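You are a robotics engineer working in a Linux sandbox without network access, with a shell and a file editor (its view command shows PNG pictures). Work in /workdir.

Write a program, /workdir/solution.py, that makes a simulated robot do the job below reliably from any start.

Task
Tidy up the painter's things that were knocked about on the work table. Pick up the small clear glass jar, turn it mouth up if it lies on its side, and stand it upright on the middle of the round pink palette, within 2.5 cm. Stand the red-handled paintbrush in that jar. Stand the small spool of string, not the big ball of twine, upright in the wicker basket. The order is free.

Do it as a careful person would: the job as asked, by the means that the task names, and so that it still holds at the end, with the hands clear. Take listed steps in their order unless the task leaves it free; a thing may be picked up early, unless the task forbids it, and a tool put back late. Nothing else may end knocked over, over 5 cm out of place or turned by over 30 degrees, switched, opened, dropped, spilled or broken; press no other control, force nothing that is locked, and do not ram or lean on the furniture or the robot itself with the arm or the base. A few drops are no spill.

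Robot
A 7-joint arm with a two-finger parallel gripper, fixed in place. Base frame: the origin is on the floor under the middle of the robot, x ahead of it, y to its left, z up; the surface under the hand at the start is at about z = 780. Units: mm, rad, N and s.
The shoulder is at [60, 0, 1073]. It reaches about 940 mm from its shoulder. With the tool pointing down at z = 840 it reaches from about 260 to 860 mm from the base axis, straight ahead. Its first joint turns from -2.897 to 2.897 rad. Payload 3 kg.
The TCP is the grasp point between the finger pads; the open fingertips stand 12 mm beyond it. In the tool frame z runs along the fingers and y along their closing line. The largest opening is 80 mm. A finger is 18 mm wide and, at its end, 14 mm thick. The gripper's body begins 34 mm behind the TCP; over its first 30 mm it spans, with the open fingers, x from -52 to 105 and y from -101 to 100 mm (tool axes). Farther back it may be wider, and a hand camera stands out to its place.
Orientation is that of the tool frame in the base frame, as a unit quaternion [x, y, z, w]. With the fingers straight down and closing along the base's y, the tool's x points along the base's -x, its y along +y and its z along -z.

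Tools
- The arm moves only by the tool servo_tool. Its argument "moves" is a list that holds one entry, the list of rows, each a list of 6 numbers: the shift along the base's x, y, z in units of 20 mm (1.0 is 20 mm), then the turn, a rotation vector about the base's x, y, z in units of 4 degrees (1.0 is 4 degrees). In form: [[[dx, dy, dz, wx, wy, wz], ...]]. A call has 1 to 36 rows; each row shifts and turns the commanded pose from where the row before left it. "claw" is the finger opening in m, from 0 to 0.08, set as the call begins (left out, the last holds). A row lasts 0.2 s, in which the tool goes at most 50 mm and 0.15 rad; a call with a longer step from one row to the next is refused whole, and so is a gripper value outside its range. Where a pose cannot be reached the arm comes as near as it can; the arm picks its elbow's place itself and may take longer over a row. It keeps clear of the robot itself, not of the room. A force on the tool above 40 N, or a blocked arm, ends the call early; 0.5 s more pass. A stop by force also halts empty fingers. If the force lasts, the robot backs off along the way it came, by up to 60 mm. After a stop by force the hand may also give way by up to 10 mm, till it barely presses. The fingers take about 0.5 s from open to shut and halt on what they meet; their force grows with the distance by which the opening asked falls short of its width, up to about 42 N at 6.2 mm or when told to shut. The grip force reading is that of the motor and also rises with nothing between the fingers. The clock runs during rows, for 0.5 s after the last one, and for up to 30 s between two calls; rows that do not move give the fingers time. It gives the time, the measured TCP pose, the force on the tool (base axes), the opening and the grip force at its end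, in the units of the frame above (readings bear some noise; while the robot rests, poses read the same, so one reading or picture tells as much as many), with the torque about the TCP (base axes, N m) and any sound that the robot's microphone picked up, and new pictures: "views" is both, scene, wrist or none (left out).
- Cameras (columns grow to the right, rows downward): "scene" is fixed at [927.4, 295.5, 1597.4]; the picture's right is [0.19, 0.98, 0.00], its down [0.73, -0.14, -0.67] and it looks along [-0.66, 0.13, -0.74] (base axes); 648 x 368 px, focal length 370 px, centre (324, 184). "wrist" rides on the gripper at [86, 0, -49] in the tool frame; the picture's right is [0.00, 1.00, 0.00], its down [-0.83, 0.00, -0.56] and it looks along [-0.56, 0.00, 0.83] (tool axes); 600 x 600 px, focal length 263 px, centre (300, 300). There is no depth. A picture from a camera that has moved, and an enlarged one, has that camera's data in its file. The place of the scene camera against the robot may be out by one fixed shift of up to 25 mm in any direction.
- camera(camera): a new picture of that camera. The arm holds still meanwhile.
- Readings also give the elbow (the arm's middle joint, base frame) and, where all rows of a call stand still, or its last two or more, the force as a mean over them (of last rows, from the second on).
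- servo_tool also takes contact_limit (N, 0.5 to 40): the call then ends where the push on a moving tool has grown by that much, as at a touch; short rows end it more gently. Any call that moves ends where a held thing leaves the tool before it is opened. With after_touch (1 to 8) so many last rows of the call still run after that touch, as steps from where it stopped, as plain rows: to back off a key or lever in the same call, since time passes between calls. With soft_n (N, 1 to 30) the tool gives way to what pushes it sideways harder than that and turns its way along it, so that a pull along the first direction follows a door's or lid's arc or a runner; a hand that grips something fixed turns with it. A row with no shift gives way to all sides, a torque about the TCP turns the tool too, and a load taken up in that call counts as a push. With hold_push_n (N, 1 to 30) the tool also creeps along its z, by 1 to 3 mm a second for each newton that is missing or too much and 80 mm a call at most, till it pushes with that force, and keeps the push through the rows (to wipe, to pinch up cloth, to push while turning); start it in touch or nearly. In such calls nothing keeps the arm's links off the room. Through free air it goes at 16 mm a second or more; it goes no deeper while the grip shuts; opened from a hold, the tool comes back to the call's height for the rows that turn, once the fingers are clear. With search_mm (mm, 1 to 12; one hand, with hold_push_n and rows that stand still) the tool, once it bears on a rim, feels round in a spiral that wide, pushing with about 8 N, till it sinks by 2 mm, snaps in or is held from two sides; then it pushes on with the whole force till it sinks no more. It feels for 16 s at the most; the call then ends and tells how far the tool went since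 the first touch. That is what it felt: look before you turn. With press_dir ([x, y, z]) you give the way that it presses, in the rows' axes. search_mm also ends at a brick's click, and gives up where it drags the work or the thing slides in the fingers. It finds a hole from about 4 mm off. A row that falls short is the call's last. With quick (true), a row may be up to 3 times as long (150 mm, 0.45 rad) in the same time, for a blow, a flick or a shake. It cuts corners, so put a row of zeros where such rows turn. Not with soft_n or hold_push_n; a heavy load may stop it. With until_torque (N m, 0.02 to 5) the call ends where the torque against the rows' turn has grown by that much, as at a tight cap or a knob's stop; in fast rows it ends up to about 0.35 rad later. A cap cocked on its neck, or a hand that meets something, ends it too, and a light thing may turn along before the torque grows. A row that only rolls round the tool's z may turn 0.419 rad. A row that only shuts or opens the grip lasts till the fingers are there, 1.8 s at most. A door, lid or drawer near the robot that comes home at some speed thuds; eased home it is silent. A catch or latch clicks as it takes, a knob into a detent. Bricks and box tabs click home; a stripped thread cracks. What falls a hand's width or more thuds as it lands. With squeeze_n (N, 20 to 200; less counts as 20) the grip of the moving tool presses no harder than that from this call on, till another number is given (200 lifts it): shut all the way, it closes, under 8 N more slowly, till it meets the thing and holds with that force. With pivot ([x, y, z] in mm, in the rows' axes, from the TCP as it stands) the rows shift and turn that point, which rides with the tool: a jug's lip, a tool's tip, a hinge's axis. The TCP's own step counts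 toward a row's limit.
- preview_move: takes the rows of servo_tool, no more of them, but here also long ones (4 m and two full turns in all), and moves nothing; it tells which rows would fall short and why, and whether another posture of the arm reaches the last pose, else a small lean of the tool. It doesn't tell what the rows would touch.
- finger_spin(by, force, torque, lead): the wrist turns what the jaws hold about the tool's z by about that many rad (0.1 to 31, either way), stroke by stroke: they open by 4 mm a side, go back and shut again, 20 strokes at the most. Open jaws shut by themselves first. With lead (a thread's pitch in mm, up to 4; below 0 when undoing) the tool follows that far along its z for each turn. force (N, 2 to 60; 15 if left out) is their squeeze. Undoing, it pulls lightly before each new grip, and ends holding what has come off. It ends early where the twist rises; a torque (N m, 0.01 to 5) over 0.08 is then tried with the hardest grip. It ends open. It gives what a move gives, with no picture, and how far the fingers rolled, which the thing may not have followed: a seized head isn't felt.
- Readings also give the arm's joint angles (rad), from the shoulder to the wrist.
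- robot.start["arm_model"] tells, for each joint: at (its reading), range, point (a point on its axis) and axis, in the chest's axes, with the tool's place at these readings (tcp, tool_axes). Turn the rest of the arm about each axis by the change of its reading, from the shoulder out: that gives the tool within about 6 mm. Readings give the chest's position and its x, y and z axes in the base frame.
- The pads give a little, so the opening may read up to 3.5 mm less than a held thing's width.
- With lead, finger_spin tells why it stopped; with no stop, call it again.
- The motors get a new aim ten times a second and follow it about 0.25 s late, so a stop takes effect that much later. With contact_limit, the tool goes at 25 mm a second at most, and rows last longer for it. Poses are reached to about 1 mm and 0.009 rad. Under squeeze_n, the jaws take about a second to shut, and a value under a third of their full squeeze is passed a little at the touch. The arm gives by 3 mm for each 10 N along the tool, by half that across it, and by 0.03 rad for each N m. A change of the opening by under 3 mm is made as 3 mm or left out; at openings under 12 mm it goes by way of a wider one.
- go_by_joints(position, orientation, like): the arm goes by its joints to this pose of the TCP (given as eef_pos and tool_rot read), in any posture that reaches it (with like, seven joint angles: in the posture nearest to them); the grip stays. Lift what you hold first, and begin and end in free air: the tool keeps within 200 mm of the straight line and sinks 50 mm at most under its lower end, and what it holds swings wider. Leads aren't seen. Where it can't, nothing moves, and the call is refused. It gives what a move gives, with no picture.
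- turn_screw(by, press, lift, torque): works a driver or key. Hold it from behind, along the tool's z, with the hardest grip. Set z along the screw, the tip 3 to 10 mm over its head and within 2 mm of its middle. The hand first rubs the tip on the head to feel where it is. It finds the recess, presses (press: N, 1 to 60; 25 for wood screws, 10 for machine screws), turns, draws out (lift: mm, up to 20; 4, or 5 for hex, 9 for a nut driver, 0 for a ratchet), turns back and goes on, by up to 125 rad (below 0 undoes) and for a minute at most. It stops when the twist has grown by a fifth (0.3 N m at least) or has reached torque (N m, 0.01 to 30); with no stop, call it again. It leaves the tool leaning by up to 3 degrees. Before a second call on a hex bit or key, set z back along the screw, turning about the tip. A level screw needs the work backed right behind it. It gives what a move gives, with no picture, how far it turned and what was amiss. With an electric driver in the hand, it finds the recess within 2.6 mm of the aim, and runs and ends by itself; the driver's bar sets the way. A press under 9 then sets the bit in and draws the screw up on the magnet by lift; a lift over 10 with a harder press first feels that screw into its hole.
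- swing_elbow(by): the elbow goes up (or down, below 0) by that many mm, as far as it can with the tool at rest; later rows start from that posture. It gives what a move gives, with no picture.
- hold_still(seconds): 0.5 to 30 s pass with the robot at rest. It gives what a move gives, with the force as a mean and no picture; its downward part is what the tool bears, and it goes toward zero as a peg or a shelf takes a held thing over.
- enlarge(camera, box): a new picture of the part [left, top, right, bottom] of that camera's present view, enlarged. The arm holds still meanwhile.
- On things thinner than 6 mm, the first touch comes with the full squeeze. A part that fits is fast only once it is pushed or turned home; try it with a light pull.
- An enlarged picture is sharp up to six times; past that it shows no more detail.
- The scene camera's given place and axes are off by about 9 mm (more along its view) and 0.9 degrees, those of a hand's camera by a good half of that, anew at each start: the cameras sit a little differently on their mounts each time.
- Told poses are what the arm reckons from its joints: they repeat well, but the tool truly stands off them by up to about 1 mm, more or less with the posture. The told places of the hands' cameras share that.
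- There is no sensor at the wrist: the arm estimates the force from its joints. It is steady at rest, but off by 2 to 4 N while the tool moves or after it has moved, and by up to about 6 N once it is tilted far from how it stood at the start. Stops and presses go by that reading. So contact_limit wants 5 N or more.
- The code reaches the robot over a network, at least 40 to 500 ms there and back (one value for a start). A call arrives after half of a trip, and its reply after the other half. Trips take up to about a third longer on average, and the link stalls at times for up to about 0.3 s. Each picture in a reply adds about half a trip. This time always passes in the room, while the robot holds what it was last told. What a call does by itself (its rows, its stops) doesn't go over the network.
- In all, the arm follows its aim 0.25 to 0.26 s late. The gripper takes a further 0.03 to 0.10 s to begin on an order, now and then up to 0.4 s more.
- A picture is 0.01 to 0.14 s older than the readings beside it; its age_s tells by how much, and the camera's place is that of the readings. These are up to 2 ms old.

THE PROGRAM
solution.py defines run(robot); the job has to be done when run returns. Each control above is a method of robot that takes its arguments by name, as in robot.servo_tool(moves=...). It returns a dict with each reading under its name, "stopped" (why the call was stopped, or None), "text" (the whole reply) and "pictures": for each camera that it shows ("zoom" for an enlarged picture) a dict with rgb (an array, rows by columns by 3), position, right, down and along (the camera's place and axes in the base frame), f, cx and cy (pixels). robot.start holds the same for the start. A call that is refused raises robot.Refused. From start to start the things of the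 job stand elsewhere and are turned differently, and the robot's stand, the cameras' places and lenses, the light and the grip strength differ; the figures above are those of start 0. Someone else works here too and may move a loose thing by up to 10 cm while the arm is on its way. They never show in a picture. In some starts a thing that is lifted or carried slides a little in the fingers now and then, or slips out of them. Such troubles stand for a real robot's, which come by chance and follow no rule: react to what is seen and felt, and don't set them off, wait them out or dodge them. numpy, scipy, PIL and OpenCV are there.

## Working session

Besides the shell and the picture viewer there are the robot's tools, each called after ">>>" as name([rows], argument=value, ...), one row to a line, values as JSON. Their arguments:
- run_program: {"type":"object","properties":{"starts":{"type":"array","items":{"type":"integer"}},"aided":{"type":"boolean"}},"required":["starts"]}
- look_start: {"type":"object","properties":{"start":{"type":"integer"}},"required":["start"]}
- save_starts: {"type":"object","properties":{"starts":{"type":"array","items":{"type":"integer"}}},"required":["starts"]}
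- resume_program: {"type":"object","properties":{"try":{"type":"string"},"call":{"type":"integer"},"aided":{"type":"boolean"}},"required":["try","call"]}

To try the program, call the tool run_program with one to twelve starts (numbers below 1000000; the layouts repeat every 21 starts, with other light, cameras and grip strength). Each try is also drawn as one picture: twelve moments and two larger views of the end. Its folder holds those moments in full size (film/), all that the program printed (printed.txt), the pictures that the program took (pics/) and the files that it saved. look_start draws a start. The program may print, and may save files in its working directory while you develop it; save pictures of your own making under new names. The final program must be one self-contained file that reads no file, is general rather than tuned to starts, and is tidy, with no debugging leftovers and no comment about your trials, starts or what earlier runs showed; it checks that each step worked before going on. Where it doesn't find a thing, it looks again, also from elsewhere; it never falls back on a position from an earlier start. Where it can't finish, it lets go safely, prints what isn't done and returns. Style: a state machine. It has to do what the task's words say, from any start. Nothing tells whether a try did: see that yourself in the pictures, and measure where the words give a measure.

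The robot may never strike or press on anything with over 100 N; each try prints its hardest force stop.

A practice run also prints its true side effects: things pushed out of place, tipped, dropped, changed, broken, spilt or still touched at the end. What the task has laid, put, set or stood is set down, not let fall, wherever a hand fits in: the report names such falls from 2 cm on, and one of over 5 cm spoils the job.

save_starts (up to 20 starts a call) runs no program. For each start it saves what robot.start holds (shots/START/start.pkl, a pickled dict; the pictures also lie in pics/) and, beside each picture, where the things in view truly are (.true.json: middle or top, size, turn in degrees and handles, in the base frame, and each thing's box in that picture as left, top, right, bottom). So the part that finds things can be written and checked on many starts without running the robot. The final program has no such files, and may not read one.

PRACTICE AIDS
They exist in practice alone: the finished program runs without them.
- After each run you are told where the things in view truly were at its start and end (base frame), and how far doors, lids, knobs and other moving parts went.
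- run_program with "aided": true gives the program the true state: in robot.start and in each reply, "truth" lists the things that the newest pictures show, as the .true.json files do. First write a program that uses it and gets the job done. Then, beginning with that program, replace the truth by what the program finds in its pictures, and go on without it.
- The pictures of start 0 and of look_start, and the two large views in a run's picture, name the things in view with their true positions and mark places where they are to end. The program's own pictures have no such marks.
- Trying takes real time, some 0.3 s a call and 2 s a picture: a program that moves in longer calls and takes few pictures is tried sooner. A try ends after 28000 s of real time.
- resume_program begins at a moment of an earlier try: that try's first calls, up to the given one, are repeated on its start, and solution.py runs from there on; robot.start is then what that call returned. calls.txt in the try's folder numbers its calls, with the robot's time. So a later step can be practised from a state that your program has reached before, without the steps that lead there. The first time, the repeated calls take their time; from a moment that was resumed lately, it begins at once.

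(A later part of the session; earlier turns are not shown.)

```bash
cd /workdir; cat src/c_plan.py
```

```text
# ---------------------------------------------------------------------------------- planning

class Room:
    """What stands on the table: the job's things, and whatever else no picture sees past."""

    STEP, REACH, HEIGHT, LOW = 8.0, 760.0, 260.0, 110.0

    def __init__(self, views, centre, things, earlier=None):
        """Low things may have been moved since the earlier map; tall ones stay where they are."""
        self.things = things
        grid = floor_grid(centre, self.REACH, self.STEP)
        top = table_top(views, grid)
        tops = patterned_tops(views, floor_grid(centre, self.REACH, 4.0))
        floors = [self.free_down_to(view, tops) for view in views]

        def hidden(points):
            return np.all([view.sample(floor, view.project(points), 0) < TABLE + self.HEIGHT
                           - points[..., 2] for view, floor in zip(views, floors)], axis=0)

        feet = ndimage.binary_opening(top & hidden(grid + self.STEP * UP), np.ones((2, 2)))
        from_feet = ndimage.distance_transform_edt(~feet) * self.STEP
        heights = np.arange(self.STEP, self.HEIGHT, self.STEP)
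        solid = np.zeros(top.shape + heights.shape, bool)
        for k, height in enumerate(heights):
            cells = from_feet <= 0.4 * min(height, 150)
            solid[cells, k] = hidden(grid[cells] + height * UP)
        self.solid = ndimage.binary_propagation(solid & (heights == self.STEP), mask=solid)
        if earlier:
            self.solid &= earlier.solid | (heights < self.LOW)
        self.origin = grid[0, 0] + self.STEP * UP
        self.clutter = (ndimage.distance_transform_edt(~self.solid) - 0.5) * self.STEP
        self.inland = ndimage.distance_transform_edt(top)[..., None] * self.STEP

    def free_down_to(self, view, tops):
        """For each pixel, how far down from the top of the map its ray is known to be free."""
        depth = np.zeros(view.clear.shape, np.float32)
        pixels = view.project(tops)
        shown = view.sees(pixels)
        columns, rows = pixels[shown].astype(int).T
        np.maximum.at(depth, (rows, columns), TABLE + self.HEIGHT - 6 - tops[shown, 2])
        depth = cv2.morphologyEx(depth, cv2.MORPH_CLOSE, disc(6))
        covers = [view.cover_of(shape, rod, 5) for shape, rod in self.things.items()]
        depth[np.any(covers + [view.maps["flat"] > 0.5], axis=0)] = self.HEIGHT
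        return depth * view.clear

    def with_thing(self, shape, rod):
        room = copy.copy(self)
        room.things = {**self.things, shape: rod}
        return room

    def lookup(self, field, points):
        cells = np.moveaxis((points - self.origin) / self.STEP, -1, 0)
        return ndimage.map_coordinates(field, cells, order=1, mode="nearest")

    def gap(self, points, ignore=(), table=True):
        """The least distance from each set of points to anything in the room."""
        height = points[..., 2] - TABLE
        gaps = [self.lookup(self.clutter, points) + np.maximum(height - self.HEIGHT, 0)]
        gaps += [distance_to(shape, rod, points) for shape, rod in self.things.items()
                 if shape not in ignore]
        return np.min(gaps + [height] * table, axis=(0, -1))


class Arm:
    """A model of the arm that follows tool paths, to rank them before any is tried."""

    LENGTH, STRAIGHT_ELBOW = 400.0, 0.5
    MAST = np.array([-160.0, 175.0, 0.0])

    def __init__(self, start):
        model = start["arm_model"]
        self.at, self.axes = np.array(model["at"]), np.array(model["axis"])
        self.points = np.array(model["point"]) + start["chest position"]
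        self.low, self.high = np.array(model["range"]).T
        self.low[3] = max(self.low[3], self.STRAIGHT_ELBOW)
        self.tcp = np.array(model["tcp"]) + start["chest position"]
        self.tool = Rotation.from_matrix(np.array(model["tool_axes"]).T).as_matrix()
        self.shoulder = self.points[1]

    def chain(self, joints):
        turn, shift = np.tile(np.eye(3), (len(joints), 1, 1)), np.zeros((len(joints), 3))
        axes, points = [], []
        for axis, point, angle in zip(self.axes, self.points, (joints - self.at).T):
            axes.append(turn @ axis)
            points.append(turn @ point + shift)
            turn = turn @ Rotation.from_rotvec(np.outer(angle, unit(axis))).as_matrix()
            shift = points[-1] - turn @ point
        return np.stack(axes, 1), np.stack(points, 1), turn @ self.tcp + shift, turn @ self.tool

    def follow(self, joints, paths):
        """Joint angles, joint places and the tool's miss (mm) at each pose of each path."""
        joints = np.tile(joints, (len(paths), 1))
        record = []
        for poses in np.swapaxes(paths, 0, 1):
            wanted = tool_axes(poses)
            for attempt in range(4):
                axes, points, tcp, tool = self.chain(joints)
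                error = np.c_[(poses[:, :3] - tcp) / self.LENGTH,
                              np.cross(tool, wanted, axis=1).sum(2) / 2]
                if attempt == 3:
                    break
                jacobian = np.concatenate(
                    [np.cross(axes, tcp[:, None] - points) / self.LENGTH, axes], 2)
                transposed = np.swapaxes(jacobian, 1, 2)
                pull = 0.15 * (ramp(joints - self.low, 0.5, 0) - ramp(self.high - joints, 0.5, 0))
                rest = error[..., None] - transposed @ pull[..., None]
                step = jacobian @ np.linalg.solve(transposed @ jacobian + 2e-4 * np.eye(6), rest)
                joints = np.clip(joints + np.clip(pull + step[..., 0], -0.3, 0.3),
                                 self.low, self.high)
            record.append((joints, points, self.LENGTH * np.linalg.norm(error, axis=1)))
        return [np.stack(column, 1) for column in zip(*record)]

    def strain(self, joints, paths, room, judged_from=0):
        """A cost for nearness to the joints' ends and to the room; infinite if out of reach."""
        angles, places, miss = (part[:, judged_from:] for part in self.follow(joints, paths))
        slack = np.minimum(angles - self.low, self.high - angles).min(1)
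        elbow, wrist = places[:, :, 3], places[:, :, 4]
        links = np.stack([wrist, places[:, :, 6], (2 * wrist + elbow) / 3, elbow], 2)
        gap = room.gap(links).min(1) - 62
        cost = (np.sum(6 * ramp(slack, 0.45, 0) ** 2, 1) + 4 * ramp(gap, 40, 0) ** 2
                + 6 * ramp(level_distance(elbow, self.MAST).min(1), 160, 90) ** 2)
        return np.where((miss.max(1) < 4) & (slack.min(1) > 0.03) & (gap > 0), cost, np.inf)

    def arc(self, start, goal, count, bend=0.0):
        """Poses from start to goal round the shoulder, bent toward it. Takes arrays of poses too."""
        def polar(pose):
            rel = pose[..., :3] - self.shoulder
            return np.concatenate([np.stack([level_distance(rel, 0), bearing(rel)], -1),
                                   pose[..., 2:]], -1)[..., None, :]

        share = np.linspace(0, 1, count)[:, None]
        path = polar(start) * (1 - share) + polar(goal) * share
        path[..., :1] -= bend * np.sin(np.pi * share)
        path[..., :2] = self.shoulder[:2] + path[..., :1] * np.stack(
            [np.cos(path[..., 1]), np.sin(path[..., 1])], -1)
        return path

    def rest_pose(self, pose):
        """An easy pose high over the table, on the same side of the robot as the given one."""
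        azimuth = bearing(pose[:3] - self.shoulder)
        return np.array([*(self.shoulder + 450 * level(azimuth))[:2], TABLE + 360,
                         azimuth + np.pi, -0.1])

    def rest_joints(self, pose):
        return [bearing(pose[:3] - self.shoulder), self.at[1], 0, self.at[3], 0, self.at[5], 0]

    def headings(self, point, only=None):
        """The headings that the last joint may allow at a point; else those equal to only."""
        inward = bearing(point - self.shoulder) + np.pi
        turns = (np.arange(-self.high[6], -self.low[6], 0.26) if only is None
                 else wrap(only - inward) + 2 * np.pi * np.arange(-1, 2))
        return inward + turns[(turns > -self.high[6] - 0.6) & (turns < -self.low[6] + 0.6)]


Load = namedtuple("Load", "shape hold")
Plan = namedtuple("Plan", "cost grasp load setting home")

OPENING = {JAR: FULL_OPENING, SPOOL: 72.0, BRUSH: 40.0}
STAND_OFF, WICKER_GIVE = 85.0, 4.0
RETREAT = {JAR: STAND_OFF, SPOOL: STAND_OFF, BRUSH: 110.0}


def tightness(gap, least=3.0):
    return np.where(gap > least, 5 * ramp(gap, 25, 0) ** 2, np.inf)


class Planner:
    """Chooses how to grasp a thing, how to set it down, and the way between."""

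    def __init__(self, arm, room):
        self.arm, self.room = arm, room

    def route(self, start, goal, load=None, margin=30.0):
        """The lowest way from start to goal that clears the room by the margin.

        A load is carried round what is in its way, if it stays lower so, and over the table.
        """
        points = [HAND, *finger_parts(FULL_OPENING)] + ([surface_points(*load)] if load else [])
        rises, ways = np.arange(0, 330, 15.0), []
        long_carry = load and level_distance(start[:2], goal[:2]) > 250
        for bend in (0, 90, 180, 270) if long_carry else (0,):
            path = self.arm.arc(start, goal, 17, bend)
            gaps = self.room.gap(to_world(path, np.vstack(points))[:, None]
                                 + rises[:, None, None] * UP, ignore=[load.shape] if load else [])
            heights = path[:, 2] + np.max((gaps < margin) * (rises + 15), axis=1)
            for a, b in itertools.combinations(range(len(path)), 2):
                heights[a:b + 1] = np.maximum(heights[a:b + 1],
                                              np.linspace(heights[a], heights[b], b - a + 1))
            path[:, 2] = heights
            risks = (ramp(self.room.lookup(self.room.inland, path[:, :3]), 100, 0)
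                     + ramp(level_distance(path[:, :3], self.arm.shoulder), 420, 320))
            ways.append((heights.mean() + 200 * risks.mean() + bend / 10, path))
        return np.vstack([start, min(ways, key=lambda way: way[0])[1], goal])

    def lifted_clear(self, pose, load=None, margin=30.0):
        return self.route(pose, pose, load, margin)[1]

    def way_out(self, pose, retreat):
        """The way of the empty hand: back along the fingers, then up to rest."""
        return self.route(backed(pose, retreat), self.arm.rest_pose(pose))

    def grasps(self, shape, rod, home):
        """Sets of poses that hold a thing alike, each with a cost for how poor that hold is."""
        if abs(rod.axis[2]) > 0.8 and shape is not BRUSH:
            end = station(rod, shape.length) if rod.axis[2] > 0 else rod.foot
            leans, depths = {SPOOL: ((0, -10, -17, -23, -30), (5, 9, 15)),
                             JAR: ((0, -15, 15, -45, 40), (24,))}[shape]
            for lean, depth in itertools.product(np.radians(leans), depths):
                poses = self.poses_on(shape, end, UP, np.pi / 2 - abs(lean), depth, lean,
                                      self.arm.headings(end))
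                yield poses, (3 if shape is JAR else 1) * abs(lean) + 4 * ramp(depth, 15, 0)
            return
        slants, depths, asides = {
            SPOOL: ((30, 45, 55), (28,), (0,)), JAR: ((0, 30, 37, 45, 52), (42,), (0,)),
            BRUSH: ((0, 8, 15, 22, 30), (74, 90, 102) if home else (74, 115, 155), (0,))}[shape]
        bite = 4.0 if shape is JAR else 0.0
        if shape is SPOOL and is_in_basket(shape, self.room.things):
            slants, depths, bite = (-16, -8, 0, 8, 16, 25, 35), (28, 18, 10), 6.0
            asides = (0, -6, 6, -11, 11)
        ends = [(station(rod, shape.length), rod.axis)] + [(rod.foot, -rod.axis)] * (shape is SPOOL)
        for (end, out), side, slant, depth, aside in itertools.product(
                ends, (1, -1), np.radians(slants), depths, asides):
            lean = side * (slant - np.arcsin(out[2]))
            poses = self.poses_on(shape, end, out, slant, depth, lean,
                                  self.arm.headings(end, only=bearing(side * out)), bite)
            blinded = shape is BRUSH and side > 0
            yield (shifted(poses, aside * level(bearing(out) + np.pi / 2)),
                   abs(depth - depths[0]) / 16 + abs(aside) / 12 + 6 * blinded)

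    @staticmethod
    def poses_on(shape, end, out, slant, depth, lean, headings, bite=0.0):
        """Poses that take a thing at most this far from an end, without the palm meeting it.

        The bite is how far short of the thing's axis the fingers stop.
        """
        if shape is not BRUSH and slant > 0:
            depth = min(depth, (31 + bite - shape.radius * np.cos(slant)) / np.sin(slant))
        point = end - depth * out
        lowest = TABLE + 1.5 + 12 * np.cos(lean) + 9 * abs(np.sin(lean))
        poses = np.array([(*point, heading, lean) for heading in headings])
        return backed(poses, max(bite, (lowest - point[2]) / np.cos(lean)))

    def settings(self, load, home):
        """Poses that set a held thing down, at its home or on the table, with their costs."""
        shape, hold = load
        lean, anchor = np.arctan2(-hold.axis[0], -hold.axis[2]), hold.foot
        laid = not home and (shape is not SPOOL or is_in_basket(shape, self.room.things))
        if home:
            base = self.room.things[HOME_OF[shape]]
            inward = -level(bearing(base.foot - self.arm.shoulder))
            spots = [(station(base, HOME_OF[shape].floor) + short * inward, short / 30)
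                     for short in ((0, 14, 26, 36, 46) if shape is SPOOL else (0,))]
        else:
            spots = self.free_spots(shape)
        if laid:
            lean, anchor = wrap(lean - np.sign(lean) * np.pi / 2), middle(shape, hold)
            spots = [(spot + shape.flank[0][1] * UP, cost) for spot, cost in spots]
        rows = [(*spot, heading, lean, cost) for spot, cost in spots if abs(lean) < 1.65
                for heading in self.arm.headings(spot)]
        poses, cost = np.hsplit(np.array(rows).reshape(-1, 6), [5])
        poses[:, :3] -= tool_axes(poses) @ anchor
        under = (HOME_OF[shape], PALETTE) if home else ()
        cost = cost[:, 0] + self.crowding(shape, poses) + tightness(self.room.gap(
            to_world(poses, surface_points(*load)), [shape, *under], table=False), 0)
        if laid:
            beyond = to_world(poses, station(hold, shape.length + np.array([40.0, 100.0])))
            outward = unit(poses[:, :2] - self.arm.shoulder[:2])
            cost += 4 * np.abs(np.sum((tool_axes(poses) @ hold.axis)[:, :2] * outward, 1))
            cost += 5 * ramp(self.room.gap(beyond + 40 * UP, [shape], table=False), 100, 0)
        return poses, cost

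    def free_spots(self, shape, count=6):
        """Open places on the table near a thing, with costs."""
        now = middle(shape, self.room.things[shape])
        spots = floor_grid(now, 480, 40).reshape(-1, 3)
        space = np.minimum(self.room.gap(spots[:, None] + 15 * UP, [shape], table=False),
                           self.room.lookup(self.room.inland, spots))
        cost = (level_distance(spots, now) / 200 + 6 * ramp(space, 140, 50)
                + np.abs(level_distance(spots, self.arm.shoulder) - 500) / 50)
        return [(spots[k], cost[k]) for k in np.argsort(cost + 100 * (space < 60))[:count]
                if space[k] >= 60]

    def crowding(self, shape, poses, in_basket=False):
        """A cost for how near the open hand comes to the room at and just before poses."""
        near = np.stack([backed(poses, distance) for distance in (0, 25, 55)], 1)
        hand, fingers = (to_world(near, np.vstack(part))
                         for part in (HAND, finger_parts(OPENING[shape])))
        ignore = [shape, BASKET] if in_basket else [shape]
        gaps = [self.room.gap(hand, ignore), self.room.gap(fingers, ignore, table=False)]
        if in_basket:
            gaps += [leeway_in_basket(self.room.things[BASKET], points).min(-1) + WICKER_GIVE
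                     for points in (hand, fingers)]
        return tightness(np.min(gaps, axis=(0, 2)), 1.0)

    def with_strain(self, poses, cost, pose, joints, rise=0.0, retreat=0.0):
        """Add what it costs the arm to be over, at and behind the poses; drop what it can't do."""
        poses, cost = poses[np.isfinite(cost)], cost[np.isfinite(cost)]
        if len(poses):
            over = shifted(poses, rise * UP)
            paths = np.hstack([self.arm.arc(pose, over, 16), self.arm.arc(over, poses, 3),
                               self.arm.arc(poses, backed(poses, retreat), 3)])
            cost = cost + self.arm.strain(joints, paths, self.room, 15)
        return poses[np.isfinite(cost)], cost[np.isfinite(cost)]

    def easy_settings(self, load, home, pose, joints):
        return self.with_strain(*self.settings(load, home), pose, joints,
                                self.hover_height(load.shape, home), RETREAT[load.shape])

    def plans(self, shape, home, pose, joints):
        """Ways to move a thing, about the best first, each with the whole path of the hand."""
        rod, plans = self.room.things[shape], []
        for grasps, flaw in self.grasps(shape, rod, home):
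            load = Load(shape, rod_in_tool(grasps[0], rod))
            if shape is SPOOL and load.hold.axis[2] > 0:
                load = Load(shape, Rod(station(load.hold, shape.length), -load.hold.axis))
            cost = flaw + self.crowding(shape, grasps, is_in_basket(shape, self.room.things))
            if shape is BRUSH:
                cost += tightness(distance_to(shape, rod, to_world(grasps, HAND)).min(1) + 6)
            grasps, grasp_cost = self.with_strain(grasps, cost, pose, joints, 30, STAND_OFF)
            if not len(grasps):
                continue
            settings, set_cost = self.easy_settings(load, home, pose, joints)
            cost = (grasp_cost[:, None] + set_cost + 0.1 * np.abs(grasps[:, None, 3] - pose[3])
                    + 0.5 * np.abs(grasps[:, None, 3] - settings[:, 3]))
            for g, s in zip(*np.unravel_index(np.argsort(cost, axis=None)[:8], cost.shape)):
                plans.append(Plan(cost[g, s], grasps[g], load, settings[s], home))
        plans.sort(key=lambda plan: plan.cost)
        for first in range(0, min(len(plans), 96), 24):
            batch = plans[first:first + 24]
            yield from self.ranked(batch, [
                np.vstack([self.route(pose, backed(plan.grasp, STAND_OFF)), plan.grasp,
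                           self.delivery(plan.grasp, plan)]) for plan in batch], joints)

    def replans(self, plan, pose, joints):
        """Ways to set down what is held, best first, each with the rest of the path."""
        settings, cost = self.easy_settings(plan.load, plan.home, pose, joints)
        cost += 1.5 * np.abs(settings[:, 3] - plan.setting[3])
        plans = [plan._replace(cost=cost[k], setting=settings[k]) for k in np.argsort(cost)[:12]]
        return self.ranked(plans, [self.delivery(pose, other) for other in plans], joints)

    def delivery(self, start, plan):
        shape, hold = plan.load
        after = Planner(self.arm, self.room.with_thing(shape, rod_in_world(plan.setting, hold)))
        return np.vstack([self.route(start, self.hover(plan), plan.load, 20), plan.setting,
                          after.way_out(plan.setting, RETREAT[shape])])

    @staticmethod
    def hover_height(shape, home):
        return 20 + (HOME_OF[shape].length if home else 0)

    def hover(self, plan):
        """The pose from which the thing goes straight down to its place."""
        return shifted(plan.setting, self.hover_height(plan.load.shape, plan.home) * UP)

    def ranked(self, plans, paths, joints):
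        if not plans:
            return []
        dense = np.array([resampled(path, 110) for path in paths])
        cost = [plan.cost for plan in plans] + self.arm.strain(joints, dense, self.room)
        return [(plans[k], paths[k]) for k in np.argsort(cost) if np.isfinite(cost[k])]


def path_marks(path):
    """The distance along a path at each of its poses; a radian counts as 300 mm."""
    steps = np.diff(path, axis=0)
    return np.append(0, np.cumsum(np.maximum(np.linalg.norm(steps[:, :3], axis=1),
                                             300 * np.linalg.norm(steps[:, 3:], axis=1)) + 1e-6))


def resampled(path, count, eased=False):
    """So many poses along a path, without its first; eased, they crowd toward its ends."""
    marks, share = path_marks(path), np.arange(1, count + 1) / count
    if eased:
        share = share - 0.3 * np.sin(2 * np.pi * share) / (2 * np.pi)
    return np.stack([np.interp(share * marks[-1], marks, column) for column in path.T], 1)



def thinned(path, count):
    """At most so many poses of a path, its corners among them."""
    while len(path) > count:
        bend = np.linalg.norm(np.diff(path, 2, axis=0) * (1, 1, 1, 300, 300), axis=1)
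        path = np.delete(path, 1 + np.argmin(bend), axis=0)
    return path
```

```bash
cd /workdir; cat src/d_job.py
```

```text
# ------------------------------------------------------------------------------------ motion

class Interrupted(Exception):
    """A move did not go as it was meant to."""


class FellShort(Interrupted):
    """The arm could not take the pose that it was sent to."""


class Hand:
    """Moves the tool, works the fingers and takes the pictures."""

    MAX_ROWS, REST = 36, [0.0] * 6
    TWIST = np.array([1, 0, 1, 0, 0, 0, -1])

    def __init__(self, robot, shoulder):
        self.robot, self.reply = robot, robot.start
        self.heading = (bearing(np.array(self.reply["eef_pos"]) - shoulder) + np.pi
                        - self.joints[6])
        self.mount = Mount()
        self.view = View(self.reply, self.mount.error, (230, 190, 95))
        self.mount.learn(self.view)

    @property
    def joints(self):
        return np.array(self.reply["joint angles"])

    @property
    def opening(self):
        return self.reply["width"]

    @property
    def pose(self):
        x, y, z = Rotation.from_quat(self.reply["tool_rot"]).as_matrix().T
        heading = self.heading + wrap(np.arctan2(y[0], -y[1]) - self.heading)
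        return np.array([*self.reply["eef_pos"], heading, np.arctan2(-x[2], -z[2])])

    def rows(self, poses):
        places = np.vstack([self.reply["eef_pos"], poses[:, :3]])
        turns = Rotation.concatenate([Rotation.from_quat([self.reply["tool_rot"]]),
                                      Rotation.from_matrix(tool_axes(poses))])
        return np.c_[np.diff(places, axis=0) / 20,
                     (turns[1:] * turns[:-1].inv()).as_rotvec(degrees=True) / 4].tolist()

    def call(self, control, **arguments):
        """Run a control that moves the arm. Tells why it was stopped, if it was."""
        heading, twist = self.pose[3], self.joints @ self.TWIST
        try:
            self.reply = control(**arguments)
        except self.robot.Refused as refusal:
            raise Interrupted(str(refusal)) from refusal
        self.heading = heading + self.joints @ self.TWIST - twist
        return self.reply["stopped"]

    def servo(self, rows, **options):
        return self.call(self.robot.servo_tool, moves=[rows], **options)

    def raise_elbow(self):
        self.call(self.robot.swing_elbow, by=150)

    def go_by_joints(self, pose, like):
        orientation = Rotation.from_matrix(tool_axes(pose)).as_quat()
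        if stopped := self.call(self.robot.go_by_joints, position=pose[:3].tolist(),
                                orientation=orientation.tolist(), like=np.array(like).tolist()):
            raise Interrupted(stopped)
        self.heading = pose[3]

    def can_follow(self, path):
        try:
            preview = self.robot.preview_move(moves=[self.rows(thinned(path, self.MAX_ROWS))])
        except self.robot.Refused:
            return False
        return not str(preview.get("would fall short", "")).startswith("row")

    def glide(self, path, stride=32.0, **options):
        """Go along a path, by at most about this many mm in a row."""
        path = np.vstack([self.pose, path])
        poses = resampled(path, int(path_marks(path)[-1] / stride) + 2, eased=True)
        for part in np.array_split(poses, (len(poses) - 1) // self.MAX_ROWS + 1):
            if stopped := self.servo(self.rows(part), **options):
                raise Interrupted(stopped)
            if path_marks(np.array([self.pose, part[-1]]))[-1] > 14:
                raise FellShort("the arm fell short")

    def feel_to(self, pose, stride, limit=7.0):
        """Creep to a pose, but stop at a touch. Tells how many mm were left."""
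        path = np.vstack([self.pose, pose])
        count = min(int(path_marks(path)[-1] / stride) + 1, self.MAX_ROWS)
        self.servo(self.rows(resampled(path, count)), contact_limit=limit)
        return np.linalg.norm(self.pose[:3] - pose[:3])

    def set_fingers(self, opening, rows=3):
        self.servo([self.REST] * rows, claw=opening / 1000)

    def look(self):
        self.reply = {**self.reply, **self.robot.camera(camera="wrist")}
        self.view = View(self.reply, self.mount.error, self.view.table)
        return self.view


# ----------------------------------------------------------------------------------- the job

class State(Enum):
    SURVEY = auto()
    CHOOSE = auto()
    INSPECT = auto()
    PREPARE = auto()
    APPROACH = auto()
    GRASP = auto()
    CARRY = auto()
    ALIGN = auto()
    SET_DOWN = auto()
    PUT_BACK = auto()
    LET_GO = auto()
    RELEASE = auto()
    RECOVER = auto()
    UNWIND = auto()
    FINISH = auto()
    END = auto()


AFTER_TROUBLE = {State.RECOVER: State.UNWIND, State.UNWIND: State.LET_GO,
                 State.PUT_BACK: State.LET_GO, State.LET_GO: State.FINISH}
NEAR_STOPS = ((-0.6, 430, 480, -0.2), (-0.1, 520, 480, 0), (0.1, 320, 480, -0.33),
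              (0.6, 430, 480, -0.2))
FAR_STOPS = tuple((turn, 620, 420, -0.05) for turn in (-0.5, 0.05, 0.45, 0.8))
SIDE_STOPS = ((-1.1, 460, 480, -0.15), (-0.35, 590, 480, 0.05), (0.35, 590, 480, 0.05),
              (1.1, 460, 480, -0.15))
GOOD_SCORE = {PALETTE: 0.3, BASKET: 0.5, BRUSH: 0.35, JAR: 0.4, SPOOL: 0.5}
WORDS = {SPOOL: "the spool does not stand in the basket",
         JAR: "the jar does not stand on the middle of the palette",
         BRUSH: "the brush does not stand in the jar"}


class Job:
    MAX_TRIES, MAX_CARRIES, MAX_TROUBLES = 8, 5, 30

    def __init__(self, robot):
        self.arm = Arm(robot.start)
        self.hand = Hand(robot, self.arm.shoulder)
        self.centre = self.work_centre(robot.start)
        self.things, self.views, self.tries = {}, [], Counter()
        self.planner = self.shape = self.plan = self.load = None
        self.carries = self.troubles = 0

    def run(self):
        state = State.SURVEY
        while state is not State.END:
            try:
                state = getattr(self, state.name.lower())()
            except Interrupted as trouble:
                print(f"{state.name.lower()} was interrupted: {trouble}")
                self.troubles += 1
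                state = AFTER_TROUBLE.get(state, State.RECOVER)

    def work_centre(self, start):
        """Where to begin looking: toward the pink in the scene picture, or under the hand."""
        picture, point = start["pictures"]["scene"], np.array(start["eef_pos"])
        table = table_colour(picture["rgb"])
        if table is not None:
            count, _, stats, middles = cv2.connectedComponentsWithStats(
                (colour_maps(picture["rgb"], table)["pink"] > 0.9).astype(np.uint8))
            if count > 1:
                column, row = middles[1 + np.argmax(stats[1:, cv2.CC_STAT_AREA])]
                ray = (picture["f"] * picture["along"] + (column - picture["cx"]) * picture["right"]
                       + (row - picture["cy"]) * picture["down"])
                pink = picture["position"] + ray * (TABLE - picture["position"][2]) / ray[2]
                if level_distance(pink, self.arm.shoulder) < 900:
                    point = pink
        return self.arm.shoulder + 500 * level(bearing(point - self.arm.shoulder))

    def travel(self, goal, **options):
        start = self.hand.pose
        if self.load:
            self.hand.glide(self.planner.route(start, goal, self.load, 20), 24, **options)
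        elif self.planner:
            self.hand.glide(self.planner.route(start, goal), **options)
        else:
            self.hand.glide(self.arm.arc(start, goal, 9), **options)

    def look_from(self, eye, lean, outside=False):
        """Take a picture, with the camera on the robot's side of the hand or on the outside."""
        heading = bearing(eye - self.arm.shoulder) + np.pi * (1 + outside)
        pose = np.array([*eye, heading, lean])
        pose[:3] -= tool_axes(pose) @ CAMERA
        with contextlib.suppress(FellShort):
            self.travel(self.planner.lifted_clear(pose) if self.planner else pose,
                        claw=FULL_OPENING / 1000)
        view = self.hand.look()
        self.hand.mount.learn(view)
        view.remount(self.hand.mount.error)
        self.views.append(view)
        return view

    def eye_over(self, azimuth, distance, height):
        return np.append((self.arm.shoulder + distance * level(azimuth))[:2], TABLE + height)

    def sweep(self, stops):
        """Look from high up, at stops given as (turn from the centre, distance, height, lean)."""
        ahead = bearing(self.centre - self.arm.shoulder)
        if bearing(self.hand.pose[:3] - self.arm.shoulder) > ahead:
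            stops = stops[::-1]
        for turn, distance, height, lean in stops:
            self.look_from(self.eye_over(ahead + turn, distance, height), lean)

    def look_closely(self, shape):
        """Two near views of a thing, one from either side; other sides at each new try."""
        rod, retry = self.things[shape], self.tries[self.shape] - 1
        point, height = middle(shape, rod), 340 if shape is BASKET else 250
        outward = level(bearing(point - self.arm.shoulder))
        along_it = shape is JAR and abs(rod.axis[2]) < 0.7
        aside = bearing(rod.axis) if along_it else bearing(outward) + np.pi / 2
        aside = (70 + 25 * min(retry, 2)) * level(aside + 1.1 * retry)
        if shape in LOOSE and is_in_basket(shape, self.things):
            point, height, aside = middle(BASKET, self.things[BASKET]), 300, 0.6 * aside
        far = level_distance(point, self.arm.shoulder) > 680
        views = []
        for side in sorted((-1, 1), key=lambda s: s * aside @ (point - self.hand.pose[:3])):
            rel = point + side * aside - self.arm.shoulder
            distance = np.clip(level_distance(rel, 0) - 20, 290, 850 if far else 620)
            eye = self.eye_over(bearing(rel), distance, height)
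            slope = np.arctan2((point - eye) @ outward, height)
            lean = -0.45 if far else np.clip(slope - 0.33, -0.35, 0.2)
            views.append(self.look_from(eye, lean, far))
        return views

    def find_all(self):
        grid = floor_grid(self.centre, Room.REACH, 4.0)
        on_table = ndimage.binary_dilation(table_top(self.views, grid), iterations=3)
        before, self.things = self.things, {}
        for shape in (PALETTE, BASKET, SPOOL, JAR, BRUSH):
            allowed = level_distance(grid, self.arm.shoulder) < (1050 if shape is BASKET else 830)
            if shape is SPOOL and BASKET in self.things:
                allowed |= level_distance(grid, self.things[BASKET].foot) < 80
            found = search(shape, self.views, grid, on_table & allowed, self.things)
            if shape in before:
                again = refit(shape, before[shape], self.views, self.things)
                far = found.rod and level_distance(found.rod.foot, again.rod.foot) > 200
                if again.score > max(found.score - (0.25 if far else 0.03), GOOD_SCORE[shape]):
                    found = again
            if found.score > GOOD_SCORE[shape]:
                self.things[shape] = found.rod

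    def find_again(self, shape, views, tolerance=0.0):
        """Update a thing from near views. Tells how far it has moved, or None if it is gone."""
        rod, single = self.things[shape], len(views) == 1
        found = refit(shape, rod, views, self.things)
        if not single or found.score < 0.6:
            grid = floor_grid(middle(shape, rod), 150 + shape.length / 2 + shape.radius, 4.0)
            other = search(shape, views, grid, level_distance(grid, middle(shape, rod)) < 160,
                           self.things)
            if other.score > (max(found.score + 0.1, 0.55) if single else found.score + 0.01):
                found = other
        if found.score < GOOD_SCORE[shape]:
            return None
        moved = displacement(shape, found.rod, rod)
        if moved > tolerance:
            self.things[shape] = found.rod
        return moved

    def is_home(self, shape):
        if shape not in self.things or HOME_OF[shape] not in self.things:
            return False
        rod, base = self.things[shape], self.things[HOME_OF[shape]]
        off = level_distance(rod.foot, base.foot)
        if shape is BRUSH:
            at_rim = station(rod, (JAR.length - JAR.floor) / max(rod.axis[2], 0.1))
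            return is_upright(base) and max(off, level_distance(at_rim, base.foot)) < JAR.radius + 4
        return is_upright(rod) and off < (65 if shape is SPOOL else 19)

    def is_due(self, shape):
        """Whether a thing can be moved now. The brush has to be out while the jar is moved."""
        if shape not in self.things or HOME_OF[shape] not in self.things:
            return False
        if shape is BRUSH:
            return self.is_home(JAR) != self.is_home(BRUSH)
        return not self.is_home(shape) and not (shape is JAR and self.is_home(BRUSH))

    def in_the_way(self):
        """The loose things that lie close to the chosen thing or to its home."""
        places = np.array([middle(shape, self.things[shape])
                           for shape in (self.shape, HOME_OF[self.shape])])
        return [shape for shape in LOOSE
                if shape in self.things and shape is not self.shape and not self.is_home(shape)
                and distance_to(shape, self.things[shape], places).min() < 70]

    def map_room(self):
        earlier = self.planner and self.planner.room
        self.planner = Planner(self.arm, Room(self.views, self.centre, self.things, earlier))

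    def survey(self):
        self.views = []
        self.sweep(NEAR_STOPS)
        if not self.planner:
            self.sweep(FAR_STOPS)
        self.find_all()
        if len(self.things) < len(SHAPES):
            self.sweep(SIDE_STOPS)
            self.find_all()
        self.map_room()
        return State.CHOOSE

    def choose(self):
        due = [shape for shape in LOOSE if self.is_due(shape) and self.tries[shape] < self.MAX_TRIES]
        if not due:
            self.tries[None] += 1
            unsure = len(self.things) < len(SHAPES) and self.tries[None] < 2
            return State.SURVEY if unsure else State.FINISH
        self.shape = min(due, key=lambda shape: self.tries[shape] // 3)
        self.tries[self.shape] += 1
        return State.INSPECT

    def inspect(self):
        for shape in (HOME_OF[self.shape], self.shape):
            if self.find_again(shape, self.look_closely(shape)) is None:
                del self.things[shape]
                return State.SURVEY
        if not self.is_due(self.shape):
            return State.CHOOSE
        self.map_room()
        return State.PREPARE

    def first_possible(self, ways):
        return next((plan for plan, path in itertools.islice(ways, 12)
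                     if self.hand.can_follow(path)), None)

    def prepare(self):
        """Plan to take the thing home; else to clear its way, or to lay it somewhere handier."""
        errands = [(shape, False) for shape in self.in_the_way() + [self.shape]]
        if self.shape is not BRUSH or self.is_home(JAR):
            errands.insert(0, (self.shape, True))
        for self.shape, home in errands:
            self.plan = self.first_possible(
                self.planner.plans(self.shape, home, self.hand.pose, self.hand.joints))
            if self.plan:
                return State.APPROACH
        return State.CHOOSE

    def approach(self):
        rod = self.things[self.shape]
        self.travel(backed(self.plan.grasp, STAND_OFF), claw=OPENING[self.shape] / 1000)
        moved = self.find_again(self.shape, [self.hand.look()])
        if moved is None or moved > 8:
            self.withdraw(0)
            return State.SURVEY
        shift = middle(self.shape, self.things[self.shape]) - middle(self.shape, rod)
        self.plan = self.plan._replace(grasp=shifted(self.plan.grasp, shift * (1, 1, 0)))
        return State.GRASP

    def holds(self):
        return abs(self.hand.opening - 2 * self.shape.flank[0][1]) < 7

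    def grasp(self):
        self.hand.glide(backed(self.plan.grasp, 60), 12)
        self.reach(backed(self.plan.grasp, 36))
        expected = rod_in_tool(self.hand.pose, self.things[self.shape])
        found = fit_in_hand(self.shape, expected, self.hand.look())
        if found is None or np.linalg.norm(middle(self.shape, found) - middle(self.shape, expected)) > 12:
            raise Interrupted("the thing is not before the fingers")
        self.reach(self.plan.grasp)
        self.hand.set_fingers(0, 5)
        if not self.holds():
            raise Interrupted(f"the fingers closed to {self.hand.opening} mm")
        self.load, self.carries = self.plan.load, 0
        self.hand.glide(shifted(self.hand.pose, 20 * UP), 8)
        self.check_hold()
        return State.CARRY

    def reach(self, pose):
        if self.hand.feel_to(pose, 4.5) > 4:
            raise Interrupted(self.hand.reply["stopped"] or "the arm fell short")

    def check_hold(self):
        """Look at the held thing and learn how it sits in the fingers now."""
        view = self.hand.look()
        if not self.holds():
            raise Interrupted("the thing has left the fingers")
        bristles_hide_it = self.shape is BRUSH and self.load.hold.axis[0] > 0
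        if not bristles_hide_it:
            self.load = Load(self.shape, fit_in_hand(*self.load, view) or self.load.hold)
        view.hide(self.shape, rod_in_world(self.hand.pose, self.load.hold))

    def sight_of_home(self, poses):
        """How much of the rim of the thing's home shows from poses, and how steeply."""
        base, view = HOME_OF[self.shape], self.hand.view
        rim = (rim_points(base, self.things[base]) - poses[:, None, :3]) @ tool_axes(poses)
        sight = tool_axes(poses)[:, 2, None] @ unit(CAMERA - rim.mean(1))[..., None]
        return view.sees(view.project(view.tcp + rim @ view.tool.T)).mean(1), sight[:, 0, 0]

    def lookout(self):
        """A pose near the hover from which the camera sees the thing's home."""
        hover = self.planner.hover(self.plan)
        ahead, aside = level(hover[3]), level(hover[3] + np.pi / 2)
        poses = hover + np.array([
            (*(a * ahead + b * aside + up * UP), 0, tilt * (self.plan.grasp[4] - hover[4]))
            for a, b, up, tilt in itertools.product(range(-150, 151, 50), (-70, 0, 70),
                                                    (0, 40, 80), (0, 0.5, 0.75, 1))])
        seen, steep = self.sight_of_home(poses)
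        fussy = HOME_OF[self.shape] is JAR
        cost = (np.linalg.norm((poses - hover) * (1, 1, 2, 0, 100), axis=1) / 100
                + 12 * ramp(seen, 1.0 if fussy else 0.55, 0) + 12 * fussy * (1 - steep))
        points = to_world(poses, np.vstack([HAND, surface_points(*self.load)]))
        cost += tightness(self.planner.room.gap(points, [self.shape]), 15)
        best = np.argsort(cost)[:20]
        poses, cost = self.planner.with_strain(poses[best], cost[best], self.hand.pose,
                                               self.hand.joints)
        return poses[np.argmin(cost)] if len(poses) else hover

    def home_has_moved(self):
        """Look for the held thing's home, if it is in view."""
        if not self.plan.home or self.sight_of_home(self.hand.pose[None])[0] < 0.4:
            return False
        moved = self.find_again(HOME_OF[self.shape], [self.hand.view], 10)
        if moved is None and self.tries[self.shape] < 3:
            self.carries = self.MAX_CARRIES
            raise Interrupted("the place to set it on is gone")
        return moved is not None and moved > 10

    def keep_or_replan(self, moved):
        """Plan the setting down anew, if the home has moved or the thing has slid."""
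        if moved or displacement(self.shape, self.load.hold, self.plan.load.hold) > 3:
            plan = self.first_possible(self.planner.replans(self.plan._replace(load=self.load),
                                                            self.hand.pose, self.hand.joints))
            if plan is None:
                raise Interrupted("no way to set it down")
            self.plan = plan

    def is_hovering(self):
        return path_marks(np.array([self.hand.pose, self.planner.hover(self.plan)]))[-1] < 12

    def carry(self):
        self.carries += 1
        if self.carries > self.MAX_CARRIES:
            return State.PUT_BACK
        self.travel(self.lookout() if self.plan.home else self.planner.hover(self.plan))
        self.check_hold()
        moved = self.home_has_moved()
        if self.plan.home and self.shape is BRUSH and not self.is_home(JAR):
            return State.PUT_BACK
        self.keep_or_replan(moved)
        if moved:
            return State.CARRY
        return State.SET_DOWN if self.is_hovering() else State.ALIGN

    def align(self):
        self.travel(self.planner.hover(self.plan))
        self.check_hold()
        moved = self.shape is not BRUSH and self.home_has_moved()
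        self.keep_or_replan(moved)
        if moved:
            return State.CARRY
        if not self.is_hovering():
            self.travel(self.planner.hover(self.plan))
        return State.SET_DOWN

    def set_down(self):
        """Go down until the thing bears on something, about where it should."""
        if self.shape is SPOOL and self.plan.home:
            self.hand.glide(shifted(self.plan.setting, 50 * UP), 13)
        self.reach(shifted(self.plan.setting, 14 * UP))
        for _ in range(2):
            if self.hand.feel_to(shifted(self.plan.setting, -16 * UP), 1.5, 6) < 21:
                break
        if not self.holds():
            raise Interrupted("the thing has left the fingers")
        return State.RELEASE

    def put_back(self):
        self.travel(shifted(self.plan.grasp, 40 * UP))
        self.hand.feel_to(shifted(self.plan.grasp, -3 * UP), 2)
        return State.RELEASE

    def withdraw(self, retreat):
        way = self.planner.way_out(self.hand.pose, retreat)
        self.hand.glide(way[:2], 14)
        self.hand.glide(way[2:])
        if abs(self.hand.joints[2]) > 1.2:
            with contextlib.suppress(Interrupted):
                self.hand.go_by_joints(way[-1], self.arm.rest_joints(way[-1]))

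    def release(self):
        self.things[self.shape] = rod_in_world(self.hand.pose, self.load.hold)
        self.hand.set_fingers(OPENING[self.shape], 5)
        self.load = None
        self.withdraw(RETREAT[self.shape])
        return State.SURVEY

    def recover(self):
        if self.troubles > self.MAX_TROUBLES:
            return State.LET_GO
        if self.load and self.holds():
            self.hand.glide(self.planner.lifted_clear(self.hand.pose, self.load), 10)
            return State.CARRY
        self.load = None
        self.hand.set_fingers(OPENING.get(self.shape, FULL_OPENING))
        if self.planner:
            self.withdraw(50)
        return State.SURVEY

    def unwind(self):
        """Get the arm out of a posture in which it is stuck."""
        self.hand.raise_elbow()
        with contextlib.suppress(FellShort):
            self.hand.glide(shifted(self.hand.pose, max(TABLE + 300 - self.hand.pose[2], 0) * UP), 14)
        if self.load and self.holds():
            return State.CARRY
        rest = self.arm.rest_pose(self.hand.pose)
        self.hand.go_by_joints(rest, self.arm.rest_joints(rest))
        return State.SURVEY

    def let_go(self):
        """The last resort: lower what is held until it bears on something, and leave it."""
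        if self.load and self.holds():
            self.hand.feel_to(shifted(self.hand.pose, (TABLE - self.hand.pose[2]) * UP), 4)
            self.hand.set_fingers(OPENING[self.shape], 5)
        self.load = None
        self.hand.glide(backed(self.hand.pose, STAND_OFF), 14)
        return State.FINISH if self.troubles > self.MAX_TROUBLES else State.RECOVER

    def finish(self):
        left = [WORDS[shape] for shape in LOOSE if not self.is_home(shape)]
        print("Not done: " + "; ".join(left) if left else "Done.")
        return State.END


def run(robot):
    Job(robot).run()
```

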